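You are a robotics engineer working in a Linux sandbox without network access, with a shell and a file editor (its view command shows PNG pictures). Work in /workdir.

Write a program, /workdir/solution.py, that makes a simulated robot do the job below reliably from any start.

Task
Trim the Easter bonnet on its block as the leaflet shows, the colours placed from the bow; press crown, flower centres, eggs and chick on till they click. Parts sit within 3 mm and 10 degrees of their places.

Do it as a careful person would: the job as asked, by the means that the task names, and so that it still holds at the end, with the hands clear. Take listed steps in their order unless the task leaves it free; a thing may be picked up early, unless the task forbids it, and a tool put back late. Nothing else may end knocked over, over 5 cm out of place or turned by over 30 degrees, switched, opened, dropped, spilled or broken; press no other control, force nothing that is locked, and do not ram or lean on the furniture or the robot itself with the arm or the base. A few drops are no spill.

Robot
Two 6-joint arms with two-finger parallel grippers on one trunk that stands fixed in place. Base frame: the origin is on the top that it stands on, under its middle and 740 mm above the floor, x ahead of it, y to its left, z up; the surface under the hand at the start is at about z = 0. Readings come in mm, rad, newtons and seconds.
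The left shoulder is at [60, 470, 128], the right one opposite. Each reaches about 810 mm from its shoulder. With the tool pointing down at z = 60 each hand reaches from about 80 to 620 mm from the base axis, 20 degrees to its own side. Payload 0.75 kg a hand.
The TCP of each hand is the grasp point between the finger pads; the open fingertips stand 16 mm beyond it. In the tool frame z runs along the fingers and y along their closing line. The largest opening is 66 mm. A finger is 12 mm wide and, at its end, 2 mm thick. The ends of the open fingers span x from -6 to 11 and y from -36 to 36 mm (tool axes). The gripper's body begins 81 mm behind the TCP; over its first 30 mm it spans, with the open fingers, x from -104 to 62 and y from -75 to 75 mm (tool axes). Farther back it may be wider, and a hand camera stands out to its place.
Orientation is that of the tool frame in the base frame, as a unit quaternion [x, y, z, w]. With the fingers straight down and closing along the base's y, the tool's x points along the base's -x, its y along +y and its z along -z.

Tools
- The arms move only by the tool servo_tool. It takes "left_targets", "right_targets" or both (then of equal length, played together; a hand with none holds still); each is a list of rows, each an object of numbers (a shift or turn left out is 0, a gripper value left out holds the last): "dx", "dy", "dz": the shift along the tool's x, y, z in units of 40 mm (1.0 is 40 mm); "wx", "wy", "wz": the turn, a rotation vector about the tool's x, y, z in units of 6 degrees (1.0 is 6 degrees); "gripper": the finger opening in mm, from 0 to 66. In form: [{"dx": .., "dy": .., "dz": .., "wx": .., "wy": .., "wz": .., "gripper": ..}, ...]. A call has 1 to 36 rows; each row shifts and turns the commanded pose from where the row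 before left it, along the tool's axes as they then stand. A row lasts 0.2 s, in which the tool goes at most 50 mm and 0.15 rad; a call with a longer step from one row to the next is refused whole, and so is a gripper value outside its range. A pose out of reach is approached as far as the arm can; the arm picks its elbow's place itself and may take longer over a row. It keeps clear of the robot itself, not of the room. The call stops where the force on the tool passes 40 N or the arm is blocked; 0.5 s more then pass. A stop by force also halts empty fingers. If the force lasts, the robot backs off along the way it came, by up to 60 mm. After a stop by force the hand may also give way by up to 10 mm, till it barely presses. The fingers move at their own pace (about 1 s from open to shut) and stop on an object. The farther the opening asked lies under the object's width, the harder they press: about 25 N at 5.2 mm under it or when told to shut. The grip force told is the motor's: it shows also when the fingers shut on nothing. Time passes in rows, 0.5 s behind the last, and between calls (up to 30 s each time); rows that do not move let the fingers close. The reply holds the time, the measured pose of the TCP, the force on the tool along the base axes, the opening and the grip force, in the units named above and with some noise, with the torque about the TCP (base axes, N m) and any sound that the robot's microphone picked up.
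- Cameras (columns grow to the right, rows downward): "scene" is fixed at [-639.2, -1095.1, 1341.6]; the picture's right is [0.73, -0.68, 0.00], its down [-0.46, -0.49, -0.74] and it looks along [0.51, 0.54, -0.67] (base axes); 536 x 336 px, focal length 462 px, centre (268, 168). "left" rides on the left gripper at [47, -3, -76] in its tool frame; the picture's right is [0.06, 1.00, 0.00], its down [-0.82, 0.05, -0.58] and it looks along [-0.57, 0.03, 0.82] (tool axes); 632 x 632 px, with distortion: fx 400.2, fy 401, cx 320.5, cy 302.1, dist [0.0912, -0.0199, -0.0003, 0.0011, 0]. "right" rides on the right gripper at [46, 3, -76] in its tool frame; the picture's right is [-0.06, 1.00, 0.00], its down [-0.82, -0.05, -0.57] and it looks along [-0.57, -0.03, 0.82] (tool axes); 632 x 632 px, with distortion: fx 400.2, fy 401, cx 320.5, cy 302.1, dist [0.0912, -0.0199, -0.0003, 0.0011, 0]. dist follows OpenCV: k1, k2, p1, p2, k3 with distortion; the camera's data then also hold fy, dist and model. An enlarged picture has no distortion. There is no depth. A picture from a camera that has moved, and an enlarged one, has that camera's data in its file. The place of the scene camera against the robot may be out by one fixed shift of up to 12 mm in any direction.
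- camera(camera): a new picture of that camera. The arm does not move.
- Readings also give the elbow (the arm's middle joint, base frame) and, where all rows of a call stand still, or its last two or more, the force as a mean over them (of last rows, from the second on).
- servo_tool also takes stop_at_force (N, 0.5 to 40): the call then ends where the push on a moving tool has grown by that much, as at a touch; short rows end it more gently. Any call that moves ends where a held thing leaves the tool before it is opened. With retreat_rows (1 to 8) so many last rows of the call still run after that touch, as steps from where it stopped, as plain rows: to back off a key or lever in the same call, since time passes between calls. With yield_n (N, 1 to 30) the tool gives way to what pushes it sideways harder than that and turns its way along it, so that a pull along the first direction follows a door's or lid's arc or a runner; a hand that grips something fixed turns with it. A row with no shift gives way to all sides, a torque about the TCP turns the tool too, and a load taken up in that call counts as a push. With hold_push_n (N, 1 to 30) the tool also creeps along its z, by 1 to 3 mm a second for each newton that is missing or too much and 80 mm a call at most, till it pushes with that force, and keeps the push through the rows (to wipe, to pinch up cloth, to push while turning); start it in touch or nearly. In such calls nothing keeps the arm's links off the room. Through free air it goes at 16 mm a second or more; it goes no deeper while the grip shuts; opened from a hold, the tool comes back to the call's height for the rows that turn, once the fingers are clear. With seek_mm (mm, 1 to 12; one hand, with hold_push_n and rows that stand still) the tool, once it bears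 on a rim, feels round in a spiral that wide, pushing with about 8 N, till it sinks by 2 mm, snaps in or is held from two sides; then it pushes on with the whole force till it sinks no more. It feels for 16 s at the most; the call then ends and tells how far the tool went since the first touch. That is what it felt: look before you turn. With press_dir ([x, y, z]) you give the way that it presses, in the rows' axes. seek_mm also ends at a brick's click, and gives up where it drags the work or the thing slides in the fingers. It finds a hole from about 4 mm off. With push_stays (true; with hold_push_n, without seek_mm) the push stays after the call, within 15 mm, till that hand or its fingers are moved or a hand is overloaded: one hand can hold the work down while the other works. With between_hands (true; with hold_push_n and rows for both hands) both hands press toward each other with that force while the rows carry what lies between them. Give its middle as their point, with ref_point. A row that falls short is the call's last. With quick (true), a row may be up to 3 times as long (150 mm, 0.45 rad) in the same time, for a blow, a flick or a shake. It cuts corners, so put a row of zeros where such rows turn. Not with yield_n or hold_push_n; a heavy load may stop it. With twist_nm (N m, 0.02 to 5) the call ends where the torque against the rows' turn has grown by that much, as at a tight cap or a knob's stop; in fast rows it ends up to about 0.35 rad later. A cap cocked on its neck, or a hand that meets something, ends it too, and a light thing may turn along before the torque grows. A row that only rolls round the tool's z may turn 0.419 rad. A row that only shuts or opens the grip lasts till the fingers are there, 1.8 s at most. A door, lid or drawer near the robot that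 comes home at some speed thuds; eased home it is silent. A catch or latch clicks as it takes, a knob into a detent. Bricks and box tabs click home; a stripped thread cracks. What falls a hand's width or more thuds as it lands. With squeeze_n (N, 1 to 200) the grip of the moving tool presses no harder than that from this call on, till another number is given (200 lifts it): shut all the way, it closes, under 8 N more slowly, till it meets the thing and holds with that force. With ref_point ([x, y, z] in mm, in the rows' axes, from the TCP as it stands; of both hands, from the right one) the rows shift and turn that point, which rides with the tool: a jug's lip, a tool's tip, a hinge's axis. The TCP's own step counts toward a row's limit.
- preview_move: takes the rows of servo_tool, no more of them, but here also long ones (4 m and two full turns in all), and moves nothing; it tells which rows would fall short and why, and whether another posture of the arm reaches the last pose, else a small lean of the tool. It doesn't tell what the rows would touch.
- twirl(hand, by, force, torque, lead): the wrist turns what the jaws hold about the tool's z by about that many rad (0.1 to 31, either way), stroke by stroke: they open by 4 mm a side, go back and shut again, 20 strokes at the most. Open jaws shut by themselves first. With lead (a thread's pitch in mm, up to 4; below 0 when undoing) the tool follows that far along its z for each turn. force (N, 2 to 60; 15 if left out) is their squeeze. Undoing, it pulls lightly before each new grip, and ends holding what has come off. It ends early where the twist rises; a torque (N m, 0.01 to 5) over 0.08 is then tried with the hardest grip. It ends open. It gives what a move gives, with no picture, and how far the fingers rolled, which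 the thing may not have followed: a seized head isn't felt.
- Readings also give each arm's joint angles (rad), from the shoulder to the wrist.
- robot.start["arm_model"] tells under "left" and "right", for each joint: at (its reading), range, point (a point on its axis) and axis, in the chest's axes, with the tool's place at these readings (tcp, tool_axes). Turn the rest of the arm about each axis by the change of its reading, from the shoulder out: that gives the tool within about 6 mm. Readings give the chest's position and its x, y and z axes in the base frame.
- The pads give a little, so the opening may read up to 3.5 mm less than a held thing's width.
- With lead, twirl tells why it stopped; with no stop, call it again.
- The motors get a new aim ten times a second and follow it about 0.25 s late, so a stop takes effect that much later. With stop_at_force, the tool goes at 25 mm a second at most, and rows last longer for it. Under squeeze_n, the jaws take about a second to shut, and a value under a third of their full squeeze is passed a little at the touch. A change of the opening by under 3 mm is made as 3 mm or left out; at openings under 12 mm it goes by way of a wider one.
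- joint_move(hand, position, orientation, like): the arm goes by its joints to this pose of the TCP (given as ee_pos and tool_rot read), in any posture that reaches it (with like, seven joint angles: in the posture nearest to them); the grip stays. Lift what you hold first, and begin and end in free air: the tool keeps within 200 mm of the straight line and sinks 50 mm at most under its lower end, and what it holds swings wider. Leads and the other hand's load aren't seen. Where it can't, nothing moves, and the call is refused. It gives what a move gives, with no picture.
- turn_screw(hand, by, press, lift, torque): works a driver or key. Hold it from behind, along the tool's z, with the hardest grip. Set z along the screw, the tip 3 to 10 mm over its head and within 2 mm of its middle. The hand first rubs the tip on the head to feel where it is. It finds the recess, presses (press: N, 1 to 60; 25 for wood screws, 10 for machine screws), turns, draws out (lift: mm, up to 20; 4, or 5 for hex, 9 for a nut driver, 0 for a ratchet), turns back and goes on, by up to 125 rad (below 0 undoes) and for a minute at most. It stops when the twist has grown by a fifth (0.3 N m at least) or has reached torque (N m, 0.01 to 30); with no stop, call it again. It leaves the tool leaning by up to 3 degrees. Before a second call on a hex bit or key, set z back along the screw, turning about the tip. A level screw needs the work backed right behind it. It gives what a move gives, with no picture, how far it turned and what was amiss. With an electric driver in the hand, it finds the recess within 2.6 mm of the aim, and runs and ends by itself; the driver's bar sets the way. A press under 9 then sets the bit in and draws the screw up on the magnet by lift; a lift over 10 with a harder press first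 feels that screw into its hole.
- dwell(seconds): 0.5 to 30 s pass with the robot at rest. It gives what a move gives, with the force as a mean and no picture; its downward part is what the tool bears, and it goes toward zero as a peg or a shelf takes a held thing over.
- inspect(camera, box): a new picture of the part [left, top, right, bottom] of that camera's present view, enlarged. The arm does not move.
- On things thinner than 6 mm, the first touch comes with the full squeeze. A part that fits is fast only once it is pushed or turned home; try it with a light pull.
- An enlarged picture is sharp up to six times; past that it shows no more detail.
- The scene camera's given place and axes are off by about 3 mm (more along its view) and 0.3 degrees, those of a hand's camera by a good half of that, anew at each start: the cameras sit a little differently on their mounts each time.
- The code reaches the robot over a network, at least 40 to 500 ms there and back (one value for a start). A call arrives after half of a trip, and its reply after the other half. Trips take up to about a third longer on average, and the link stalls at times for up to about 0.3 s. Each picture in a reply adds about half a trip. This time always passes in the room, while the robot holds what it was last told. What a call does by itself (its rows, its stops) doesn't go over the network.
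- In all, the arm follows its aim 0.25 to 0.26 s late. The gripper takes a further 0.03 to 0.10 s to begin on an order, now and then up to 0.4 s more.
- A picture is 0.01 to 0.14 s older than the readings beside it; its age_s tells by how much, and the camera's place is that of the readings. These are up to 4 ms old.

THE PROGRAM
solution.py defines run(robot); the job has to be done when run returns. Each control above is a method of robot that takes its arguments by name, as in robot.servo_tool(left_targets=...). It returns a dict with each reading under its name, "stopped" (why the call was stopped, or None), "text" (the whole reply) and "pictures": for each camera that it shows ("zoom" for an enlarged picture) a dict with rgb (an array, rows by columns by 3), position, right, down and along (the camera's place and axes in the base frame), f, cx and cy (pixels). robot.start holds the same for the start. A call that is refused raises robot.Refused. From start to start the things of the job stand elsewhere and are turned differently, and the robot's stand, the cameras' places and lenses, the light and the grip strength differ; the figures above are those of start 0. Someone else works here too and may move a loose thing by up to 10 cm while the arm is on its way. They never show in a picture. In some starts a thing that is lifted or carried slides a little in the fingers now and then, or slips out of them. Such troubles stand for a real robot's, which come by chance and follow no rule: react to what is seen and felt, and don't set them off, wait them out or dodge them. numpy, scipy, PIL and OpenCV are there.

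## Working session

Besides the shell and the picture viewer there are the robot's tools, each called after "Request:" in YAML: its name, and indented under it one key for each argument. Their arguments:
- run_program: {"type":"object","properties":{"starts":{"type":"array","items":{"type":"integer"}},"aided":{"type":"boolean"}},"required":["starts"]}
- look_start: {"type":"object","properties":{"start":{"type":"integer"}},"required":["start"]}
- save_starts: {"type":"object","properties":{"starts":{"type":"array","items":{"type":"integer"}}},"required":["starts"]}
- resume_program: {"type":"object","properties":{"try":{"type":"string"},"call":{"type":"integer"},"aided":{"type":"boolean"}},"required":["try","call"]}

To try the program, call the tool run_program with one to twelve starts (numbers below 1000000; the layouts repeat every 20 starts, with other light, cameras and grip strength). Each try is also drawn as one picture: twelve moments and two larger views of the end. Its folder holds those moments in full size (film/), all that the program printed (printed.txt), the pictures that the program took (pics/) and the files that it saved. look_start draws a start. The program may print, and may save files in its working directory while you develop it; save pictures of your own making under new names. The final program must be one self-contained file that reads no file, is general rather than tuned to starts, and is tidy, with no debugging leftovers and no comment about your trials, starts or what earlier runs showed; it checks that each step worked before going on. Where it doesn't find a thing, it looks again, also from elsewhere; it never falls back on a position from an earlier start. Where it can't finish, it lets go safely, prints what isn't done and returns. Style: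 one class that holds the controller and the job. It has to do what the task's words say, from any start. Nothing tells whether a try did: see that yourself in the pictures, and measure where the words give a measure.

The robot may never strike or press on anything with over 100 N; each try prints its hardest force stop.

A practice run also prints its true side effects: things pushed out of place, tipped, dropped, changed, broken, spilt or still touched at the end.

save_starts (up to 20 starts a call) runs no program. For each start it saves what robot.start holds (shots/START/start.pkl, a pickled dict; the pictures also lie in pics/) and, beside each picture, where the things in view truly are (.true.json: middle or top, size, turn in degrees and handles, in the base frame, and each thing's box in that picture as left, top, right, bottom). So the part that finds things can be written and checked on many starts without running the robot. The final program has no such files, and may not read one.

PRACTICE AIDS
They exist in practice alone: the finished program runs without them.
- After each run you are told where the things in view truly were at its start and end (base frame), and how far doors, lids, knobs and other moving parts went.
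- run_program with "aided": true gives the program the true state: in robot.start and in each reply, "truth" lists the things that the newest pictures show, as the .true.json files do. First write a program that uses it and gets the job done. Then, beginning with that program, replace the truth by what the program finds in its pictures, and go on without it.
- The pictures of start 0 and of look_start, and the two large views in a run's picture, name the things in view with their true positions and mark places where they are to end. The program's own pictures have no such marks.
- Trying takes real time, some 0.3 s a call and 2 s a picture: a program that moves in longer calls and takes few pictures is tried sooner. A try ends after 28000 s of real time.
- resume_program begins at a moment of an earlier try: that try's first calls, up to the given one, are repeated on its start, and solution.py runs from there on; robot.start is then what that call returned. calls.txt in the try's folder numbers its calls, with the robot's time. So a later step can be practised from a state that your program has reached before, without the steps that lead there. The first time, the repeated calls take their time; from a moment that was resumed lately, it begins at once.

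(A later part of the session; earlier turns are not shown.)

```bash
cd /workdir; cat src/60_plan.py src/65_handle.py
```

```text
    # ------------------------------------------------------------ planning

    def effort(self, hand, tools, openings, room):
        """What it costs the hand to work at these poses: near its limits, leaning, close to things or where it has failed."""
        cost, able = np.full(len(tools), np.inf), np.flatnonzero(lean_of(tools) < MAX_LEAN)
        openings = np.broadcast_to(openings, len(tools))[able]
        spare = np.minimum(*(self.leeway(self.solve(shifted(tools[able], UP * lift), hand), hand) for lift in (0, HOVER + 10)))
        for opening in np.unique(openings[spare > 0.04]):
            mine = (spare > 0.04) & (openings == opening)
            chosen = tools[able[mine]]
            free = leeway_in(room, chosen, hand_balls(opening))
            cost[able[mine]] = 0.4 / spare[mine] + 3 * lean_of(chosen) ** 2 + np.where(free > -4.5, 5 * np.exp(-free / 2), np.inf)
        for tool in (tool for which, tool in self.failed if which == hand):
            cost += 5 * np.exp(-(norm(tools[:, :3, 3] - tool[:3, 3]) / 20) ** 2 - (angle_between(tools, tool) / 0.4) ** 2)
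        return cost

    def room_for(self, thing, hollow=False):
        """All that is in the way of taking the part: not what lies in it, nor the flowers that it lies in."""
        return self.room(thing, *(other for other in self.things if rides(thing, other) or rides(other, thing)), hollow=hollow)

    def takings(self, thing, frame):
        """For each hand, the grips on the part in that pose, its width in them and their cost; of a held part, its hold."""
        if thing is self.held and frame is thing.frame:
            return {self.hand: ((frame @ inv(thing.hold))[None], np.array([thing.width]), np.zeros(1))}
        tools, widths = grips(thing.kind, frame)
        room, options = self.room_for(thing), {}
        lifts = np.array([0, 3, 6] if frame is thing.frame and tilt(frame) > 0.5 else [0])
        end_on = (np.abs((tools[:, :3, 2] - 0.47 * tools[:, :3, 0]) @ frame[:3, 2]) > 0.95) * (tilt(frame) > 1)
        for hand in HANDS:
            costs = np.array([self.effort(hand, shifted(tools, UP * lift), astride(widths), room) + lift ** 2 / 3 for lift in lifts])
            cost = costs.min(0) + 2 * end_on + 0.3 * (hand != self.hand)
            options[hand] = shifted(tools, np.outer(lifts[costs.argmin(0)], UP)), widths, cost
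        return options

    def best_move(self, thing, frame, goals, onward, room, seating=False):
        """The cheapest way to take the part from that pose and put it at one of the goals, each with its onward cost."""
        best = SimpleNamespace(cost=np.inf)
        for hand, (tools, widths, taking) in self.takings(thing, frame).items():
            able = np.flatnonzero(taking < best.cost)
            puts = goals[:, None] @ inv(frame) @ tools[able]
            cost = self.effort(hand, puts.reshape(-1, 4, 4), np.tile(astride(widths[able], 5), len(goals)), room)
            cost = cost.reshape(puts.shape[:2]) + taking[able] + np.reshape(onward, (-1, 1))
            cost += 0.1 * np.arccos(np.clip(np.sum(puts[..., :3, 1] * tools[able, :3, 1], -1), -1, 1))
            if seating:
                cost += np.where(lean_of(puts) < SEAT_LEAN + 0.1 * bool(self.held), 10 * lean_of(puts) ** 2, np.inf)
            if cost.size and cost.min() < best.cost:
                goal, k = np.unravel_index(cost.argmin(), cost.shape)
                best = SimpleNamespace(cost=cost.min(), hand=hand, tool=tools[able[k]], width=widths[able[k]], goal=goals[goal],
                                       seating=seating)
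        return best

    def free_spots(self, thing, count=7):
        """Open places on the table, away from the bonnet but near to it and to the part."""
        spots = np.array([[x, y, 0.] for x in range(110, 480, 15) for y in range(-330, 560, 15)])
        room, block = self.room(thing), self.the("block").frame[:3, 3]
        free = np.minimum(clearance(room, spots[:, None]), norm(spots - block) - 105)
        score = np.minimum(free, 75) - 0.07 * (norm(spots - block) + norm(spots - thing.frame[:3, 3]))
        chosen = []
        for k in np.argsort(-score):
            if free[k] >= min(SHAPES[thing.kind].radius + 12, free.max()) and all(norm(spots[k] - spot) > 90 for spot in chosen):
                chosen.append(spots[k])
        return np.array(chosen[:count])

    def stack(self, step):
        """The cups that are on this step's pin."""
        return [thing for thing in self.things if thing.step and thing.step[1] == step[1] and thing.kind in (*CUPS, "nest")]

    def seat(self, step, like=None):
        """Where the step's part belongs; of the poses that are right, the one most like the given one."""
        brim = self.the("brim")
        frame = seat_of(step, brim.frame if brim.step else pose(self.the("block").frame[:3, 3] + UP * BLOCK_TOP))
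        return frame if like is None else most_like(variants(step[0][0], frame), like)

    def plan(self, thing, step):
        """The part's next move: to its seat if it is due, else upright onto the table, else to lie better than it does."""
        kind, due = thing.kind, thing.sort == step[0]
        step = next(own for own in [step, *STEPS] if own[0] == thing.sort)
        seats, room, seat_room = variants(kind, self.seat(step)), self.room(thing), self.room(thing, *self.stack(step))
        moves = [self.best_move(thing, thing.frame, seats, 0, seat_room, True)] if due else []
        if moves and moves[0].cost < (np.inf if kind == "brim" else 12):
            return moves[0]
        spots, yaws = self.free_spots(thing), np.arange(24) * np.pi / 12
        onward = [6 + min(self.best_move(thing, standing(spot, 0), seats, 0, seat_room, True).cost, 25) for spot in spots]
        uprights = np.array([standing(spot, yaws) for spot in spots])
        moves.append(self.best_move(thing, thing.frame, uprights.reshape(-1, 4, 4), np.repeat(onward, len(yaws)), room))
        if min(move.cost for move in moves) > 30 and tilt(thing.frame) > 0.5:
            for k in np.argsort(onward)[:3]:
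                if kind in ROLLING:
                    goals = tipped(kind, thing.frame, LYING[kind], spots[k], yaws[::2])
                    later = [6 + self.best_move(thing, goal, uprights[k], onward[k], room).cost for goal in goals]
                else:
                    tips = np.linspace(0.4, tilt(thing.frame), 6)
                    tips = np.array([80, 90, 100, 112]) * DEG if upturned(kind, thing.frame) else tips
                    goals = tipped(kind, thing.frame, tips, spots[k], yaws[::2, None]).reshape(-1, 4, 4)
                    later = onward[k] + 10 + 12 * tilt(goals) + 60 * np.maximum(tilt(goals) - np.pi / 2, 0) * (kind in CUPS)
                moves.append(self.best_move(thing, thing.frame, goals, later, room))
        self.note("plan", np.array([move.cost for move in moves]))
        return min(moves, key=lambda move: move.cost)

    def plan_nudge(self, thing):
        """The hand, and the two ends of a stroke of its shut fingers that pushes the part toward open ground."""
        form, place = SHAPES[thing.kind], middle(thing.kind, thing.frame)
        size, floor = max(form.radius, form.height / 2), max(levels(thing.kind, thing.frame).min(), 0)
        full, solid, hollow = self.room(), self.room_for(thing), self.room_for(thing, True)
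        rots = downward(np.arange(12)[:, None] * np.pi / 6, np.array([0, 25, 45]) * DEG).reshape(-1, 3, 3)
        options = []
        for way, (back, ahead) in product(circle(1, 0, 24), ((size + 7, 30), (size + 7, 60), (60, 60))):
            track = place + np.outer(np.linspace(10, ahead, 5), way)
            tight = max(0, min(form.radius, form.height / 2) - 3 - clearance(hollow, track))
            gain = min(clearance(solid, track[-1:]) - size, 25) - 5 * tight
            tips = np.r_[place[:2], floor + 6] + np.outer(np.linspace(-back, ahead - size, 6), way)
            tools = pose(tips[:, None] - rots @ FINGERTIP, rots)
            for hand in HANDS:
                costs = self.effort(hand, tools[1:].reshape(-1, 4, 4), 0, hollow).reshape(5, -1).max(0)
                costs += self.effort(hand, tools[0], 0, full)
                options.append((costs.min() - gain, hand, *tools[[0, -1], costs.argmin()]))
        cost, *stroke = min(options, key=lambda option: option[0])
        self.note("nudge", cost, place, stroke[0], gap(stroke[2], stroke[1])[:3], lean_of(stroke[1]) / DEG)
        if cost == np.inf:
            raise RuntimeError(f"the {thing.sort[1]} {thing.kind} can't be reached")
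        return stroke

    # ------------------------------------------------------------ handling

    def pick(self, thing, move):
        """Look at the part from close by, take it and lift it. False if it wasn't as expected."""
        def grip_on_it():
            return most_like(grips(thing.kind, thing.frame)[0], move.tool)

        self.use(move.hand)
        tool, lift = move.tool, UP * (move.tool[2, 3] - grip_on_it()[2, 3])
        above = UP * (np.max(posts_of(thing)[:1 if thing.kind == "crown" else None, 3]) + 6 - carry(tool, FINGERTIP[None])[0, 2])
        self.travel(self.near(shifted(tool, UP * (110 if thing.kind == "brim" else HOVER))), astride(move.width))
        for stage in range(4):
            if not self.refit(thing):
                return False
            aimed, tool = tool, shifted(grip_on_it(), lift)
            if norm(gap(tool, move.tool)[:3]) > 12:
                return False
            if stage and norm(gap(tool, aimed)[:2]) < 1:
                break
            self.settle(shifted(tool, above), tolerance=0.7)
        left = self.alight(tool, 2.5 * upturned(thing.kind, thing.frame))
        if left > 3 + (len(self.failed) > 1) or not self.refit(thing):
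            self.note("not down", left)
            return False
        self.grip(SOFT.get(thing.kind, 0) * move.width)
        self.note("gripped", thing.kind, left, self.opening[self.hand], self.reply[self.hand + "_finger_force"], gap(self.tool(), tool)[:3])
        if not (0.6 if thing.kind in SOFT else 0.85) * move.width - 2 < self.opening[self.hand] < move.width + 4:
            self.set_fingers(astride(move.width), 2)
            return False
        self.held, thing.hold, thing.hold_quality, thing.width = thing, inv(self.tool()) @ thing.frame, 0.7, move.width
        thing.hold[1, 3] -= middle(thing.kind, thing.hold)[1]
        self.rise(30)
        self.check_hold(self.look())
        return True

    def nudge(self, thing):
        """Push a part that can't be gripped where it lies."""
        hand, start, end = self.plan_nudge(thing)
        self.failed.append((hand, start))
        self.use(hand)
        self.travel(self.near(shifted(start, UP * HOVER)))
        self.grip()
        self.settle(shifted(start, UP * 25), tolerance=1.5)
        thing.known = ROUGH
        if self.lower(start) < 5:
            thing.frame = shifted(thing.frame, 0.5 * gap(end, start)[:3])
            self.glide(end, 4, may_stop=True)
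            self.glide(start, 8)
        self.rise(HOVER)

    def spread(self, opening):
        """Open the fingers that far. False if something holds them back."""
        self.set_fingers(opening, 2)
        return self.opening[self.hand] > min(opening, WIDEST) - 2

    def let_go(self, height=HOVER, nested=False):
        """Open the fingers a little and draw them off upward; where they jam in the flower around, let go from higher up."""
        self.relax()
        thing, self.held, start = self.held, None, self.tool()
        thing.frame, thing.known = start @ thing.hold, ROUGH
        opening = max(self.opening[self.hand] + 4.5, thing.width + 3.5)
        for lift in (3, 6, 9, 0):
            if self.spread(opening) and nested:
                self.rise(12, 4)
                nested = not self.spread(opening + 8)
            if not nested or not lift:
                break
            self.note("JAMMED", self.opening[self.hand], opening)
            self.glide(start, 4)
            self.grip()
            self.glide(shifted(start, UP * lift))
        self.rise(start[2, 3] + height - self.tool()[2, 3], 7)

    def put(self, goal):
        """Set the held part down on the table."""
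        thing = self.held
        self.travel(self.near(shifted(goal, UP * 25) @ inv(thing.hold)))
        if thing.known == SURE:
            self.check_hold(self.look())
        tool = goal @ inv(thing.hold)
        if lean_of(tool) > MAX_LEAN + 0.1:
            return
        self.settle(shifted(tool, UP * 8), tolerance=5)
        left = self.lower(tool, 1.)
        self.note("put", left, gap(self.tool() @ thing.hold, goal) * [1, 1, 1, 57, 57, 57])
        steady = thing.known == SURE and left < 3 and tilt(goal) < 0.01 and thing.kind != "chick"
        self.let_go(35)
        if steady:
            thing.frame, thing.known = standing([*thing.frame[:2, 3], 0], heading(thing.frame[:3, 0])), SURE

    def set_down(self):
        """Lay the held part on the table, however it sits in the fingers."""
        thing, spots = self.held, self.free_spots(self.held)
        tools = pose(spots + UP * 60, downward(heading(spots - SHOULDER[self.hand])))
        tool = tools[np.argmin(self.effort(self.hand, tools, WIDEST, self.room()))]
        fall = min(levels(thing.kind, tool @ thing.hold).min(), carry(tool, FINGERTIP[None])[0, 2] - 3)
        self.put(shifted(tool @ thing.hold, -UP * fall))

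    def sighting(self, tool, point):
        """The tool's pose, shifted sideways so that its camera sees the point past what it holds."""
        camera, ray = (tool @ self.mounts[self.hand])[:3, 3], tool[:3, 2] - 0.1 * tool[:3, 0]
        return shifted(tool, point - camera - ray * (point[2] - camera[2]) / ray[2])

    def slip_on(self, step, goal):
        """Bring the held part over its pin or post and lower it to its seat. False if it doesn't get there."""
        thing, (height, tip, _) = self.held, SEATS[self.held.kind]
        on_brim, clear, views = thing.kind != "brim", tip - height, []
        misses = sum(norm((tool @ thing.hold - goal)[:3, 3]) < 8 for _, tool in self.failed)
        aside = spin(2, 2.4 * misses)[:, 0] * np.clip(misses - 1, 0, 1.5)

        def seat(lift):
            return shifted(self.seat(step, goal), UP * lift + aside * (lift > 0))

        def over(lift):
            return seat(lift) @ inv(thing.hold)

        for stage in range(2):
            if stage:
                self.travel(self.near(over(clear + 20)))
                self.glide(over(clear + 10))
            else:
                outlooks = np.array([self.near(self.sighting(over(clear + lift), seat(clear)[:3, 3]) if on_brim else over(clear + lift))
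                                     for lift in range(23, 100, 8)])
                self.travel(outlooks[np.argmax(np.minimum(self.headroom(outlooks), 12))])
            views.append(self.look())
            self.check_hold(views[-1])
            if on_brim and not self.check_bonnet(views) and stage:
                self.the("block").known = ROUGH
                return False
            if lean_of(over(0)) > SEAT_LEAN + 0.15:
                return False
        self.check_below(views[0], step)
        self.settle(over(clear + 5), thing.hold[:3, 3])
        self.lower(over(clear - 8))
        self.check_hold(self.look())
        off = gap(self.tool() @ thing.hold, seat(clear - 8))
        self.note("entered", off * [1, 1, 1, 57, 57, 57], self.reply[self.hand + "_force"])
        if off[2] < 4 and norm(off[3:5]) < 0.15:
            left = self.lower(over(0), 1.5) if thing.kind != "chick" else 0
            self.note("lowered", left, gap(self.tool(), over(0)) * [1, 1, 1, 57, 57, 57], self.reply[self.hand + "_force"])
            if left < 3.5 or self.clicked:
                return True
        self.rise(over(clear + 15)[2, 3] - self.tool()[2, 3], 5)
        if not on_brim:
            self.the("block").known = ROUGH
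        return False

    def press(self, sideways):
        """Push down, harder and harder, till there is a click; give up if the hand slides off sideways by that much."""
        start = self.tool()
        for _ in range(12):
            moved = gap(self.tool(), start)
            if self.clicked or self.reply[self.hand + "_force"][2] > 32 or moved[2] < -10 or norm(moved[:2]) > sideways:
                break
            if not self.sink(3, may_stop=True):
                break
            self.note("press", gap(self.tool(), start)[:3], self.reply[self.hand + "_force"])

    def tap(self, thing, step):
        """Press the part on its pin home with the fingertips. True if it clicked."""
        point, opening = CLICKING[thing.kind]
        rots = downward(np.arange(24)[:, None] * np.pi / 12, LEANS[[0, 1, 3]]).reshape(-1, 3, 3)

        def tools():
            return pose(carry(thing.frame, point[None]) - rots @ FINGERTIP, rots)

        room = self.room(thing, *self.stack(step))
        costs = [self.effort(hand, tools(), opening, room) + 10 * lean_of(tools()) ** 2 + (hand != self.hand) for hand in HANDS]
        side, k = np.unravel_index(np.argmin(costs), np.shape(costs))
        self.failed.append((HANDS[side], tools()[k]))
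        self.use(HANDS[side])
        self.travel(self.near(shifted(tools()[k], UP * HOVER)))
        self.clicked = False
        self.refit(thing)
        self.set_fingers(opening, 2, squeeze_n=200)
        self.settle(shifted(tools()[k], UP * 5), tolerance=0.7)
        self.lower(tools()[k], 1.)
        self.press(5)
        self.relax()
        self.rise(35)
        return self.clicked

    # ------------------------------------------------------------ the steps

    def undone(self):
        return [step for step in STEPS if all(thing.step != step for thing in self.things)]

    def tick_off(self, thing, step):
        thing.frame, thing.step, thing.known, self.failed = self.seat(step, thing.frame), step, SURE, []
        if thing.kind == "brim":
            self.the("block").known = ROUGH
        self.note("DONE", step)

    def next_part(self, step):
        """The part to deal with next: a lost one, one astray by the bonnet, else the step's own or what lies in that."""
        block = self.the("block").frame[:3, 3]
        loose = [thing for thing in self.things if not thing.step and thing.kind != "block"]
        own = [thing for thing in loose if thing.sort == step[0]]
        urgent = [thing for thing in loose if thing.known == LOST and (thing.sort == step[0] or 3 * thing.sweeps <= len(self.failed))]
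        urgent += [thing for thing in loose if thing.known != LOST and thing.kind != "brim"
                   and norm((middle(thing.kind, thing.frame) - block)[:2]) < 95 + SHAPES[thing.kind].radius]
        thing = urgent[0] if urgent else own[0] if len(own) == 1 else min(own, key=lambda thing: self.plan(thing, step).cost)
        return next((other for other in loose if LOST not in (thing.known, other.known) and rides(other, thing)), thing)

    def fetch(self, step):
        """With empty hands, do what the step calls for next: look for its part, press it home, free it or pick it up."""
        thing = self.next_part(step)
        if thing.known != SURE:
            self.locate(thing)
        elif thing.sort == step[0] and self.in_place(thing, step):
            if thing.kind in CLICKING and not any(self.tap(thing, step) for _ in range(3)):
                print(f"The {thing.sort[1]} {thing.kind} was pressed hard, but no click was heard.")
            self.tick_off(thing, step)
        else:
            move, place = self.plan(thing, step), middle(thing.kind, thing.frame)
            misses = sum(norm(tool[:3, 3] - place) < 45 for _, tool in self.failed)
            self.note("move", step, thing.sort, move.cost, *([move.hand, move.seating, lean_of(move.tool) / DEG, tilt(move.goal) / DEG] if move.cost < np.inf else []), place, tilt(thing.frame) / DEG)
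            if move.cost > 90 or misses % 5 == 4:
                return self.nudge(thing)
            self.failed.append((move.hand, move.tool))
            if self.pick(thing, move):
                self.failed.pop()
            else:
                thing.known = ROUGH
                self.rise(35)

    def deliver(self, step):
        """Seat the held part, or put it down where it can be taken better."""
        thing, self.clicked = self.held, False
        move = self.plan(thing, step) if thing.known == SURE == self.the("block").known else None
        if move is None or move.cost == np.inf:
            self.set_down()
        elif not move.seating:
            self.put(move.goal)
        elif not self.slip_on(step, move.goal):
            self.failed.append((self.hand, move.goal @ inv(thing.hold)))
        else:
            if thing.kind in CLICKING and thing.kind != "chick" and not self.clicked:
                self.grip()
                self.press(3)
            self.let_go(nested=thing.kind in ("large", "small", "centre"))
            if self.clicked if thing.kind in CLICKING else thing.kind == "brim" or self.check_seat(thing, step):
                self.tick_off(thing, step)

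    def advance(self):
        """Take the next action toward the first step that isn't done."""
        if self.held:
            self.deliver(self.undone()[0])
        elif self.the("block").known != SURE:
            self.review()
        else:
            self.fetch(self.undone()[0])

    def withdraw(self):
        """Put down what is held, and bring the hand up out of the way."""
        if self.held:
            self.set_down()
        self.travel(lookout(self.hand, *HOME), WIDEST)

    def recover(self):
        """After a mishap, feel whether the part is still in the fingers, and draw the hand up."""
        thing = self.held
        if thing:
            self.set_fingers(0, 8)
            if self.opening[self.hand] < 0.4 * thing.width:
                self.held, thing.frame, thing.known = None, self.tool() @ thing.hold, LOST
                self.set_fingers(astride(thing.width, 4), 2)
        if self.leeway(self.q[self.hand]) < 0:
            self.sink(-50, 10, may_stop=True)
        elif self.tool()[2, 3] < 200:
            self.rise(30)
        if self.held and thing.known == SURE:
            self.check_hold(self.look())

    def attempt(self, action):
        """Carry out the action, after recovering from an earlier mishap. False if there is a new one."""
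        try:
            if self.mishap:
                self.mishap = None
                self.recover()
            action()
        except MISHAPS + (self.robot.Refused,) as mishap:
            self.note("MISHAP", mishap, self.held and self.held.sort, self.tool()[:3, 3])
            self.mishap = str(mishap) or "an error"
        return not self.mishap

    def work(self):
        """Go through the steps till all are done or one has had all its tries; at the end the hands are empty and clear."""
        if any(self.attempt(self.survey) for _ in range(3)):
            spent = Counter()
            while (steps := self.undone()) and spent[steps[0]] < PATIENCE:
                spent[steps[0]] += 1 if self.attempt(self.advance) else 3
            any(self.attempt(self.withdraw) for _ in range(5))
        if self.mishap:
            print("Stopped:", self.mishap)
        for (kind, colour), _ in self.undone():
            print(f"Not done: the {colour} {kind} isn't in its place.")


def run(robot):
    Milliner(robot).work()
```

```bash
cd /workdir; cat src/55_look.py; cat devjob.py; cat lg.sh
```

```text
    def isolate(self, view, thing, placed=True):
        """The picture without the things that could be taken for this one by their colour, nor what it lies under."""
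        brim, crown = self.the("brim"), self.the("crown")
        alike = [other for other in self.things if other is not thing and other is not brim and other.known != LOST
                 and is_colour(LABEL[other.sort[1]], thing.sort[1])]
        if thing.kind == "egg":
            alike = [other for other in alike if placed and not rides(thing, other)]
        masked = self.without(view, alike)
        if thing.kind == "nest" and brim.step:
            masked.label = np.where(silhouette(view, RIM, brim.frame), view.label, masked.label)
        if thing.kind == "band" and crown.step:
            hide(masked, CROWN_HEAD, crown.frame)
        if placed and thing.kind != "block" and middle(thing.kind, thing.frame)[2] < 30:
            hide(masked, RIM if brim.step else BLOCK_FACE, shifted(self.the("block").frame, UP * (BLOCK_TOP - 2)))
        return masked

    def look_at(self, place, distance, earlier=(), wish=None, ignored=()):
        """A clear picture of the place from that far: along other lines than the earlier views, or along the wished one."""
        room, hollow, options = self.room(), self.room(*ignored, hollow=True), []
        leans, rolls = np.meshgrid(np.arange(-30, 46, 15) * DEG, np.arange(-150, 151, 25) * DEG)
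        for hand in HANDS:
            rot = downward(heading(place - SHOULDER[hand]), leans.ravel()) @ spin(2, rolls.ravel())
            sight = rot @ unit(np.array([-0.4, 0, 1]))
            tools = pose(place - sight * distance - rot @ self.mounts[hand][:3, 3], rot)
            q = self.solve(tools, hand)
            rays = place - sight[:, None, None] * np.arange(12, 100, 8)[:, None, None]
            blocked = np.clip((10 - clearance(hollow, rays)) / 8, 0, 1)
            cost = norm((q - self.q[hand]) * [1.5, 1.5, 1, 0.5, 0.5, 0.35]) + 3 * (hand != self.hand) + 1.5 * blocked.sum(1)
            cost += 0.2 / np.maximum(self.leeway(q, hand), 0.01) + 6 * np.maximum(sight[:, 2] + 0.8, 0)
            cost += sum(10 * np.maximum(0.7 - norm(sight - unit(place - view.frame[:3, 3])), 0) for view in earlier)
            cost += 0 if wish is None else 10 * norm(sight - unit(wish))
            able = (self.leeway(q, hand) > 0.08) & (leeway_in(room, tools, hand_balls(WIDEST)) > 12)
            options += [(cost[k], hand, q[k]) for k in np.flatnonzero(able)]
        if not options and distance < 300:
            return self.look_at(place, distance + 50, earlier, wish, ignored)
        if options:
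            _, hand, q = min(options, key=lambda option: option[0])
            self.use(hand)
            self.travel(q, WIDEST)
        return self.look()

    def refit(self, thing):
        """Find the resting thing anew from here, about as it was. False if it isn't seen so."""
        view, form, colour = self.isolate(self.look(), thing), SHAPES[thing.kind], thing.sort[1]
        starts = [thing.frame, search(view, form, colour, [thing.frame], 8)[1][0]]
        fits = [fit([view], form, colour, start, [4, 4, 1.2, 0.02, 0.02, 0.05], (12, 6, 4, 2.5, 2)) for start in starts]
        best = max((judge([view], thing.sort, found) for found in fits), key=lambda found: found.quality)
        self.note("refit", thing.kind, best.share, best.filled, gap(best.frame, thing.frame) * [1, 1, 1, 57, 57, 57], best.shown, round(tilt(best.frame) / DEG))
        self.show(view, (thing.kind, best.frame))
        least = 0.33 if thing.kind in CUPS and lean_of(view.tool) > 0.45 else 0.5
        if best.quality < max(0.25, least - 0.1 * len(self.failed)):
            return False
        if thing.kind == "centre" and not self.failed and belied(view, best.frame):
            return False
        thing.frame = best.frame
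        return True

    def borne(self, thing, frame):
        """Whether the part can rest in that pose: not in the air, the table or a seated part, nor on the leaflet's page."""
        place, low = middle(thing.kind, frame), levels(thing.kind, frame).min()
        fall = min(low, clearance(self.room(thing), np.r_[place[:2], low][None]))
        taken = any(other.step and other.sort == thing.sort and norm(middle(other.kind, other.frame) - place) < 12
                    for other in self.things)
        return low > -12 and fall < 15 and not taken and self.heights[cell_of(place + [23, 0, 0])] <= CLUTTER_HEIGHT

    def inspect(self, thing, least=0.35):
        """Look at the thing from two sides, to learn just how it lies. False if it isn't there."""
        form, place, views = SHAPES[thing.kind], middle(thing.kind, thing.frame), []
        for _ in range(2):
            view = self.look_at(place, 135 + 1.4 * form.radius, views, ignored=[thing])
            views.append(self.isolate(view, thing))
        found = examine(views, thing.sort, np.r_[place[:2], max(levels(thing.kind, thing.frame).min(), 0)], 28, tumbled=True)
        if found:
            self.note("inspect", thing.sort, found.share, found.filled, found.quality, middle(thing.kind, found.frame), round(tilt(found.frame) / DEG), levels(thing.kind, found.frame).min())
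            for view in views:
                self.show(view, (thing.kind, found.frame))
        if not found or found.quality < least or not self.borne(thing, found.frame):
            return False
        thing.frame, thing.known = found.frame, SURE
        if thing.kind == "chick" and tilt(thing.frame) < 0.4:
            self.face(thing, views)
        return True

    def face(self, chick, views):
        """Learn which way the standing chick looks, from a picture of its face."""
        for _ in range(4):
            view, frame = max(views, key=lambda view: toward_beak(view, chick.frame)[1]), chick.frame
            for slack in (0.01, 0.01, 0.06):
                frame, clearness = toward_beak(view, frame)
                frame = fit([view], SHAPES["chick"], "gold", frame, [3, 3, 0.7, slack, slack, 0.001], (6, 4, 2.5, 2)).frame
            chick.frame, head = frame, carry(frame, HEAD[None])[0]
            self.note("face", len(views), clearness, heading(chick.frame[:3, 0]) / DEG, tilt(frame) / DEG)
            self.show(view, ("chick", chick.frame))
            if clearness > 0.35 and unit(view.frame[:3, 3] - head) @ frame[:3, 0] > 0.2:
                break
            earlier, wish = ([], -UP - 0.7 * frame[:3, 0]) if clearness > 0.2 else (views, None)
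            views.append(self.look_at(head, 140, earlier, wish, [chick]))

    def sweep(self, place):
        """Pictures of the table round the place, then under the bonnet's brim, then all over."""
        views, block = [], self.the("block").frame[:3, 3]
        for _ in range(3):
            views.append(self.look_at(place, 290, views))
            yield views[-1]
        for way in circle(1, 0, 5):
            yield self.look_at(block + 85 * way + 20 * UP, 220, wish=-way - UP)
        for hand in sorted(HANDS, key=lambda hand: hand != self.hand):
            for where in LOOKOUTS:
                self.use(hand)
                self.travel(lookout(hand, *where), WIDEST)
                yield self.look()

    def locate(self, thing):
        """Make sure of how the thing lies; if it isn't where it was, search for it."""
        if thing.known != LOST and self.inspect(thing):
            return
        thing.known, thing.sweeps, tried = LOST, thing.sweeps + 1, []
        sorts = [sort for sort in COUNT if sort[1] == thing.sort[1]]
        for view in self.sweep(np.r_[thing.frame[:2, 3], 20]):
            sightings = spot(self.isolate(view, thing, False), sorts, 0, True, self.the("block").frame[:3, 3])
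            self.note("sweep", thing.sort, *[(found.sort[0], round(found.quality, 2), middle(found.sort[0], found.frame).round(), round(tilt(found.frame) / DEG)) for found in sightings])
            self.show(view, *[(found.sort[0], found.frame) for found in sightings])
            for found in sorted(sightings, key=lambda found: -found.quality):
                before = sum(clash(found, other) for other in tried)
                if found.sort == thing.sort and self.borne(thing, found.frame) and before < 3:
                    thing.frame = found.frame
                    if self.inspect(thing, 0.32 - 0.07 * before * (thing.kind != "egg")):
                        return self.unmap(thing)
                    tried.append(found)
        raise RuntimeError(f"the {thing.sort[1]} {thing.kind} is nowhere to be seen")

    def unmap(self, thing):
        """Take the thing off the map, if it was put down there as clutter."""
        form, place = SHAPES[thing.kind], middle(thing.kind, thing.frame)
        if self.heights[cell_of(place)] == CLUTTER_HEIGHT:
            paint(self.heights, circle(form.radius + form.height, 0, at=place), levels(thing.kind, thing.frame).min(), np.minimum)
            self.field = distance_field(self.heights)

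    def check_hold(self, view):
        """Find anew how the part sits in the fingers."""
        thing, local = self.held, altered(view, frame=self.mounts[self.hand])
        form, colour = SHAPES[thing.kind], thing.sort[1]
        if thing.kind in SOFT:
            form = squashed(form, thing.hold[1, :3], min(1, (self.opening[self.hand] + 1.7) / thing.width))

        def fitted(start, slack):
            return judge([local], thing.sort, fit([local], form, colour, start, slack, (12, 6, 4, 2.5, 2)), form)

        fits = [fitted(thing.hold, [2, 0.7, 1, 0.02, 0.08, 0.05])]
        if fits[0].quality < 0.8 * thing.hold_quality:
            pivot = pose(FINGERTIP - UP * 5)
            swung = pivot @ pose(rot=spin(1, np.arange(-70, 71, 10) * DEG)) @ inv(pivot) @ thing.hold
            scores, starts = map(np.concatenate, zip(*(search(local, form, colour, [start], 10) for start in swung)))
            fits += [fitted(start, [4, 0.7, 4, 0.05, 0.15, 0.1]) for start in starts[np.argsort(-scores)[:4]]]
            self.note("searched")
        found = max(fits, key=lambda found: found.quality)
        self.note("hold", found.share, found.filled, gap(found.frame, thing.hold) * [1, 1, 1, 57, 57, 57], self.opening[self.hand])
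        self.show(view, (form, view.tool @ found.frame))
        seen = self.opening[self.hand] > 0.4 * thing.width and found.filled > 0.35 and found.share > 0.3
        swung = thing.kind == "brim" and angle_between(found.frame, thing.hold) > 0.12
        if seen:
            thing.hold, thing.hold_quality = found.frame, found.quality
        if swung or not seen:
            thing.known = ROUGH
            raise RuntimeError("the part isn't in the fingers as it was")

    def move_bonnet(self, frame):
        """Take that for the brim's pose, and so for that of the block and all that sits on it."""
        self.the("brim").frame = frame
        self.the("block").frame = pose(frame[:3, 3] * [1, 1, 0])
        for thing in self.things:
            if thing.step:
                thing.frame = self.seat(thing.step)

    def check_bonnet(self, views):
        """Find the brim on the block anew, near to where it was. False if the pictures don't show it there."""
        brim, held = self.the("brim"), [self.held] if self.held else []
        on_top = [thing for thing in self.things if thing.step and thing is not brim]
        frame = standing([*brim.frame[:2, 3], BLOCK_TOP], heading(brim.frame[:3, 0]))
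        masked = [self.without(view, on_top + held) for view in views]
        rim = fit(masked, RIM, "straw", frame, BRIM_SLACK, (16, 8, 4, 2))
        form, frame = trimmed(brim, on_top), standing([*rim.frame[:2, 3], BLOCK_TOP], heading(frame[:3, 0]))
        masked = [self.without(view, [thing for thing in on_top if thing.kind in ("centre", "chick")] + held) for view in views]
        frame = frame @ pose(rot=spin(2, brim_turn(masked, form, frame)))
        found = fit(masked, form, "straw", frame, BRIM_SLACK, (6, 3, 2, 2))
        self.note("bonnet", rim.share, rim.points, gap(found.frame, brim.frame) * [1, 1, 1, 57, 57, 57], found.frame[2, 3])
        self.show(views[-1], (form, found.frame), *([(self.held.kind, views[-1].tool @ self.held.hold)] if self.held else []))
        if rim.share > 0.4:
            self.move_bonnet(found.frame)
        return rim.share > 0.4

    def review(self):
        """Make sure of where the block stands, and of where the bow of the brim on it points."""
        block, brim, views = self.the("block"), self.the("brim"), []
        if not brim.step:
            return self.locate(block)
        for _ in range(5):
            view = self.look_at(brim.frame[:3, 3], 270, views)
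            views.append(view)
            level = standing([*brim.frame[:2, 3], BLOCK_TOP], heading(brim.frame[:3, 0]))
            starts = level, search(view, RIM, "straw", [level], 110)[1][0]
            rim = max((fit([view], RIM, "straw", start, BRIM_SLACK, (24, 12, 6, 3, 2)) for start in starts), key=lambda rim: rim.points)
            frame = toward_bow(view, rim.frame)
            self.note("review", rim.share, rim.points, frame is not None and gap(frame, brim.frame) * [1, 1, 1, 57, 57, 57])
            if frame is not None and rim.share > 0.3:
                self.move_bonnet(frame)
                if self.check_bonnet([view]):
                    block.known = SURE
                    return
        if not self.the("crown").step:
            brim.step, brim.known = None, LOST
        raise RuntimeError("the brim and its bow aren't to be seen on the block")

    def in_place(self, thing, step):
        """Whether the part is where the step wants it, or needs only to be pressed down."""
        off = gap(thing.frame, self.seat(step, thing.frame))
        twisted = thing.kind in (*CUPS, "chick") and abs(off[5]) > min(5 + len(self.failed), 8) * DEG
        self.note("in_place", thing.kind, off * [1, 1, 1, 57, 57, 57])
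        return (norm(off[:2]) < 4 and -4 < off[2] < (8 if thing.kind in CLICKING else 3)
                and tilt(thing.frame) < 8 * DEG and not twisted)

    def check_seat(self, thing, step):
        """Whether the part that was just let go is seen to sit in its place."""
        view, seat = self.look(), self.seat(step, thing.frame)
        if not self.check_bonnet([self.without(view, [thing])]):
            return False
        view = self.isolate(view, thing)
        found = fit([view], SHAPES[thing.kind], thing.sort[1], seat, [3, 3, 1.5, 0.05, 0.05, 0.2], (12, 6, 4, 2.5, 2))
        self.note("seat", thing.kind, judge([view], thing.sort, found).share, found.filled)
        self.show(view, (thing.kind, found.frame))
        thing.frame = found.frame
        return judge([view], thing.sort, found).quality > 0.45 and self.in_place(thing, step)

    def check_below(self, view, step):
        """Make sure that the part is still there on which this step's part is to lie."""
        for thing in sorted(self.stack(step), key=lambda thing: thing.frame[2, 3])[-1:]:
            share = coloured(self.without(view, [self.held]), thing.sort, thing.frame)
            self.note("below", thing.sort, share)
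            if share is not None and share < 0.15:
                thing.step, thing.known = None, LOST
                raise RuntimeError(f"the {thing.sort[1]} {thing.kind} is gone from its place")

import pickle,os,time,glob,traceback
np.set_printoptions(precision=2,suppress=True,linewidth=200)
class Cap(BaseException): pass
class Tap:
    def __init__(s,robot): s.robot=robot;s.n=0;s.start=robot.start;s.time=0;s.truth=None;s.odd=None;s.Refused=robot.Refused;s.cap=1e9;s.t0=time.time();s.real=1e9
    def __getattr__(s,name):
        def call(**kw):
            if s.time>s.cap or time.time()-s.t0>s.real: raise Cap()
            r=getattr(s.robot,name)(**kw);s.n+=1;s.time=r.get('time_s',s.time)
            if r.get('truth'): s.truth=r['truth']
            odd=[l for l in r['text'].split('\n') if l.strip() and 'joints allow' not in l and 'stops so far' not in l and not l.startswith(('left_','right_','time_s','chest','truth'))]
            if odd and name!='camera' and odd!=s.odd: print(f'  [{s.n}] TEXT',str(odd)[:300],[k for k in r if not k.startswith(('left','right','time_s','chest','truth','text','stopped','pictures'))])
            if name!='camera': s.odd=odd
            return r
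        return call
def draw(view,fits,scale=1):
    im=cv2.resize(np.clip(view.rgb[:,:,::-1]/SHADES,0,255).astype(np.uint8),None,fx=scale,fy=scale,interpolation=cv2.INTER_CUBIC)
    for form,frame,*txt in fits:
        P=[outline(view,s,frame)[0] for s in form.solids.values()]+[r[0][facing(view,r,frame)] for r in form.creases]
        for u in project(view,carry(frame,np.vstack(P))): cv2.circle(im,tuple(int(v) for v in np.clip((u+.5)*scale,-999,9999)),0,(0,0,255),-1)
    return im
class Dev(Milliner):
    def __init__(s,robot,ck=None):
        c=Tap(robot)
        if ck:
            s.__dict__.update(pickle.load(open(ck,'rb')));s.robot=c;c.n=s.calls;s.clicked=False;s.field=distance_field(s.heights);patch(s);s.read(robot.start if 'left_ee_pos' in robot.start else s.reply)
        else: super().__init__(c)
    def note(s,*w):
        if w[0]=='route' and w[1]<w[2]+5: return
        if w[0]=='MISHAP':
            s.mishaps=getattr(s,'mishaps',0)+1;w=(*w,'@',' < '.join(f'{f.name}:{f.lineno}' for f in traceback.extract_tb(w[1].__traceback__)[::-1]))
        print(f'[{s.robot.n} {s.robot.time:.0f}s {s.hand[0]}]',*[np.round(x,2) if isinstance(x,(float,np.ndarray)) else x for x in w])
    def save(s,tag=''):
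        s.calls=s.robot.n;d={k:v for k,v in s.__dict__.items() if k not in('robot','field')};d['reply']={k:v for k,v in s.reply.items() if k!='pictures'}
        d['heights']=np.float32(s.heights)
        pickle.dump(d,open(f'ck_{s.calls}.pkl','wb'));s.note('checkpoint',tag)
    def look(s):
        p=s.picture();v=s.place_view(s.view_of(s.hand,p));v.n=s.robot.n
        pickle.dump(dict(pic={k:x for k,x in p.items() if k!='rgb'},png=cv2.imencode('.png',p['rgb'])[1],hand=s.hand,opening=dict(s.opening),things=s.things,held=s.held,truth=s.robot.truth),open(f'v_{v.n}.pkl','wb'))
        return v
    def show(s,view,*fits):
        cv2.imwrite(f'd_{view.n}.jpg',draw(view,[(SHAPES[k] if isinstance(k,str) else k,f) for k,f in fits]),[cv2.IMWRITE_JPEG_QUALITY,92])
    def tick_off(s,thing,step):
        super().tick_off(thing,step);s.save()
def patch(m):
    if not hasattr(m,'failed'): m.failed=[]
    m.held=getattr(m,'held',None);m.mishap=None
    m.adrift=getattr(m,"adrift",set());m.wall=getattr(m,"wall",None) or GRID[0,(m.heights==900).all(0),1].min()
    for t in m.things:
        t.sweeps=getattr(t,'sweeps',0)
        if not hasattr(t,'known'): t.known=ROUGH if t.kind in ROLLING else SURE
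    for sort,count in COUNT.items():
        m.things+=[part(sort,pose([300,0,0]),LOST) for _ in range(count-sum(t.sort==sort for t in m.things))]
#!/bin/bash
# lg.sh RUN FROM TO [exclude]
grep -v '^ *$' /workdir/runs/$1/printed.txt | sed 's/np.float64//g; s/array//g; s/  */ /g; s/[()'"'"']//g' | awk -v a=$2 -v b=$3 '{s=$0; sub(/^ *\[/,"",s); n=s+0; if (n>=a && n<=b) print}' | grep -v "${4:-checkpoint}" | cut -c1-${W:-150}
```

```bash
cd /workdir; grep -n "DONE\|MISHAP" runs/065_start1/printed.txt | cut -c1-170; wc -l runs/065_start1/printed.txt
```

```text
42:[92 221s l] DONE (('brim', 'straw'), None)
64:[128 273s l] DONE (('crown', 'straw'), None)
85:[164 350s l] DONE (('band', 'lilac'), None)
119:[232 504s r] DONE (('leaf', 'green'), 80)
140:[265 563s r] DONE (('leaf', 'green'), 200)
163:[305 639s r] DONE (('leaf', 'green'), 320)
185:[339 703s r] DONE (('large', 'pink'), 80)
207:[372 756s r] DONE (('large', 'lilac'), 200)
230:[408 815s r] DONE (('large', 'purple'), 320)
253:[447 884s r] DONE (('small', 'purple'), 80)
275:[484 942s r] DONE (('small', 'white'), 200)
318:[560 1088s l] DONE (('small', 'pink'), 320)
363:[626 1257s l] DONE (('centre', 'gold'), 80)
442:[740 1561s r] DONE (('centre', 'gold'), 200)
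494:[842 1780s l] DONE (('centre', 'gold'), 320)
545:[941 2012s l] DONE (('egg', 'blue'), 20)
585:[1014 2168s r] DONE (('egg', 'orange'), 140)
609:[1055 2238s r] DONE (('egg', 'lime'), 260)
653:[1123 2390s l] MISHAP stopped in row 36 (left hand): the held thing left the tool; the commanded pose is now the measured one ('nest', 'brown') [422.65 247.2   60.79]
682:[1180 2502s l] DONE (('nest', 'brown'), None)
859:[1529 3344s l] MISHAP the gold chick can't be reached None [316.23 -17.18 117.57] @ plan_nudge:1769 < nudge:1809 < fetch:1990 < advance:2023 < attempt:2052
864:[1530 3353s l] MISHAP the gold chick can't be reached None [316.49 -17.27 147.4 ] @ plan_nudge:1769 < nudge:1809 < fetch:1990 < advance:2023 < attempt:2052
869:[1531 3360s l] MISHAP the gold chick can't be reached None [316.38 -16.71 177.08] @ plan_nudge:1769 < nudge:1809 < fetch:1990 < advance:2023 < attempt:2052
874:[1532 3367s l] MISHAP the gold chick can't be reached None [316.93 -15.97 210.05] @ plan_nudge:1769 < nudge:1809 < fetch:1990 < advance:2023 < attempt:2052
879:[1532 3367s l] MISHAP the gold chick can't be reached None [316.93 -15.97 210.05] @ plan_nudge:1769 < nudge:1809 < fetch:1990 < advance:2023 < attempt:2052
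884:[1532 3367s l] MISHAP the gold chick can't be reached None [316.93 -15.97 210.05] @ plan_nudge:1769 < nudge:1809 < fetch:1990 < advance:2023 < attempt:2052
889:[1532 3367s l] MISHAP the gold chick can't be reached None [316.93 -15.97 210.05] @ plan_nudge:1769 < nudge:1809 < fetch:1990 < advance:2023 < attempt:2052
894:[1532 3367s l] MISHAP the gold chick can't be reached None [316.93 -15.97 210.05] @ plan_nudge:1769 < nudge:1809 < fetch:1990 < advance:2023 < attempt:2052
899:[1532 3367s l] MISHAP the gold chick can't be reached None [316.93 -15.97 210.05] @ plan_nudge:1769 < nudge:1809 < fetch:1990 < advance:2023 < attempt:2052
904:[1532 3367s l] MISHAP the gold chick can't be reached None [316.93 -15.97 210.05] @ plan_nudge:1769 < nudge:1809 < fetch:1990 < advance:2023 < attempt:2052
909:[1532 3367s l] MISHAP the gold chick can't be reached None [316.93 -15.97 210.05] @ plan_nudge:1769 < nudge:1809 < fetch:1990 < advance:2023 < attempt:2052
914:[1532 3367s l] MISHAP the gold chick can't be reached None [316.93 -15.97 210.05] @ plan_nudge:1769 < nudge:1809 < fetch:1990 < advance:2023 < attempt:2052
916 runs/065_start1/printed.txt
```

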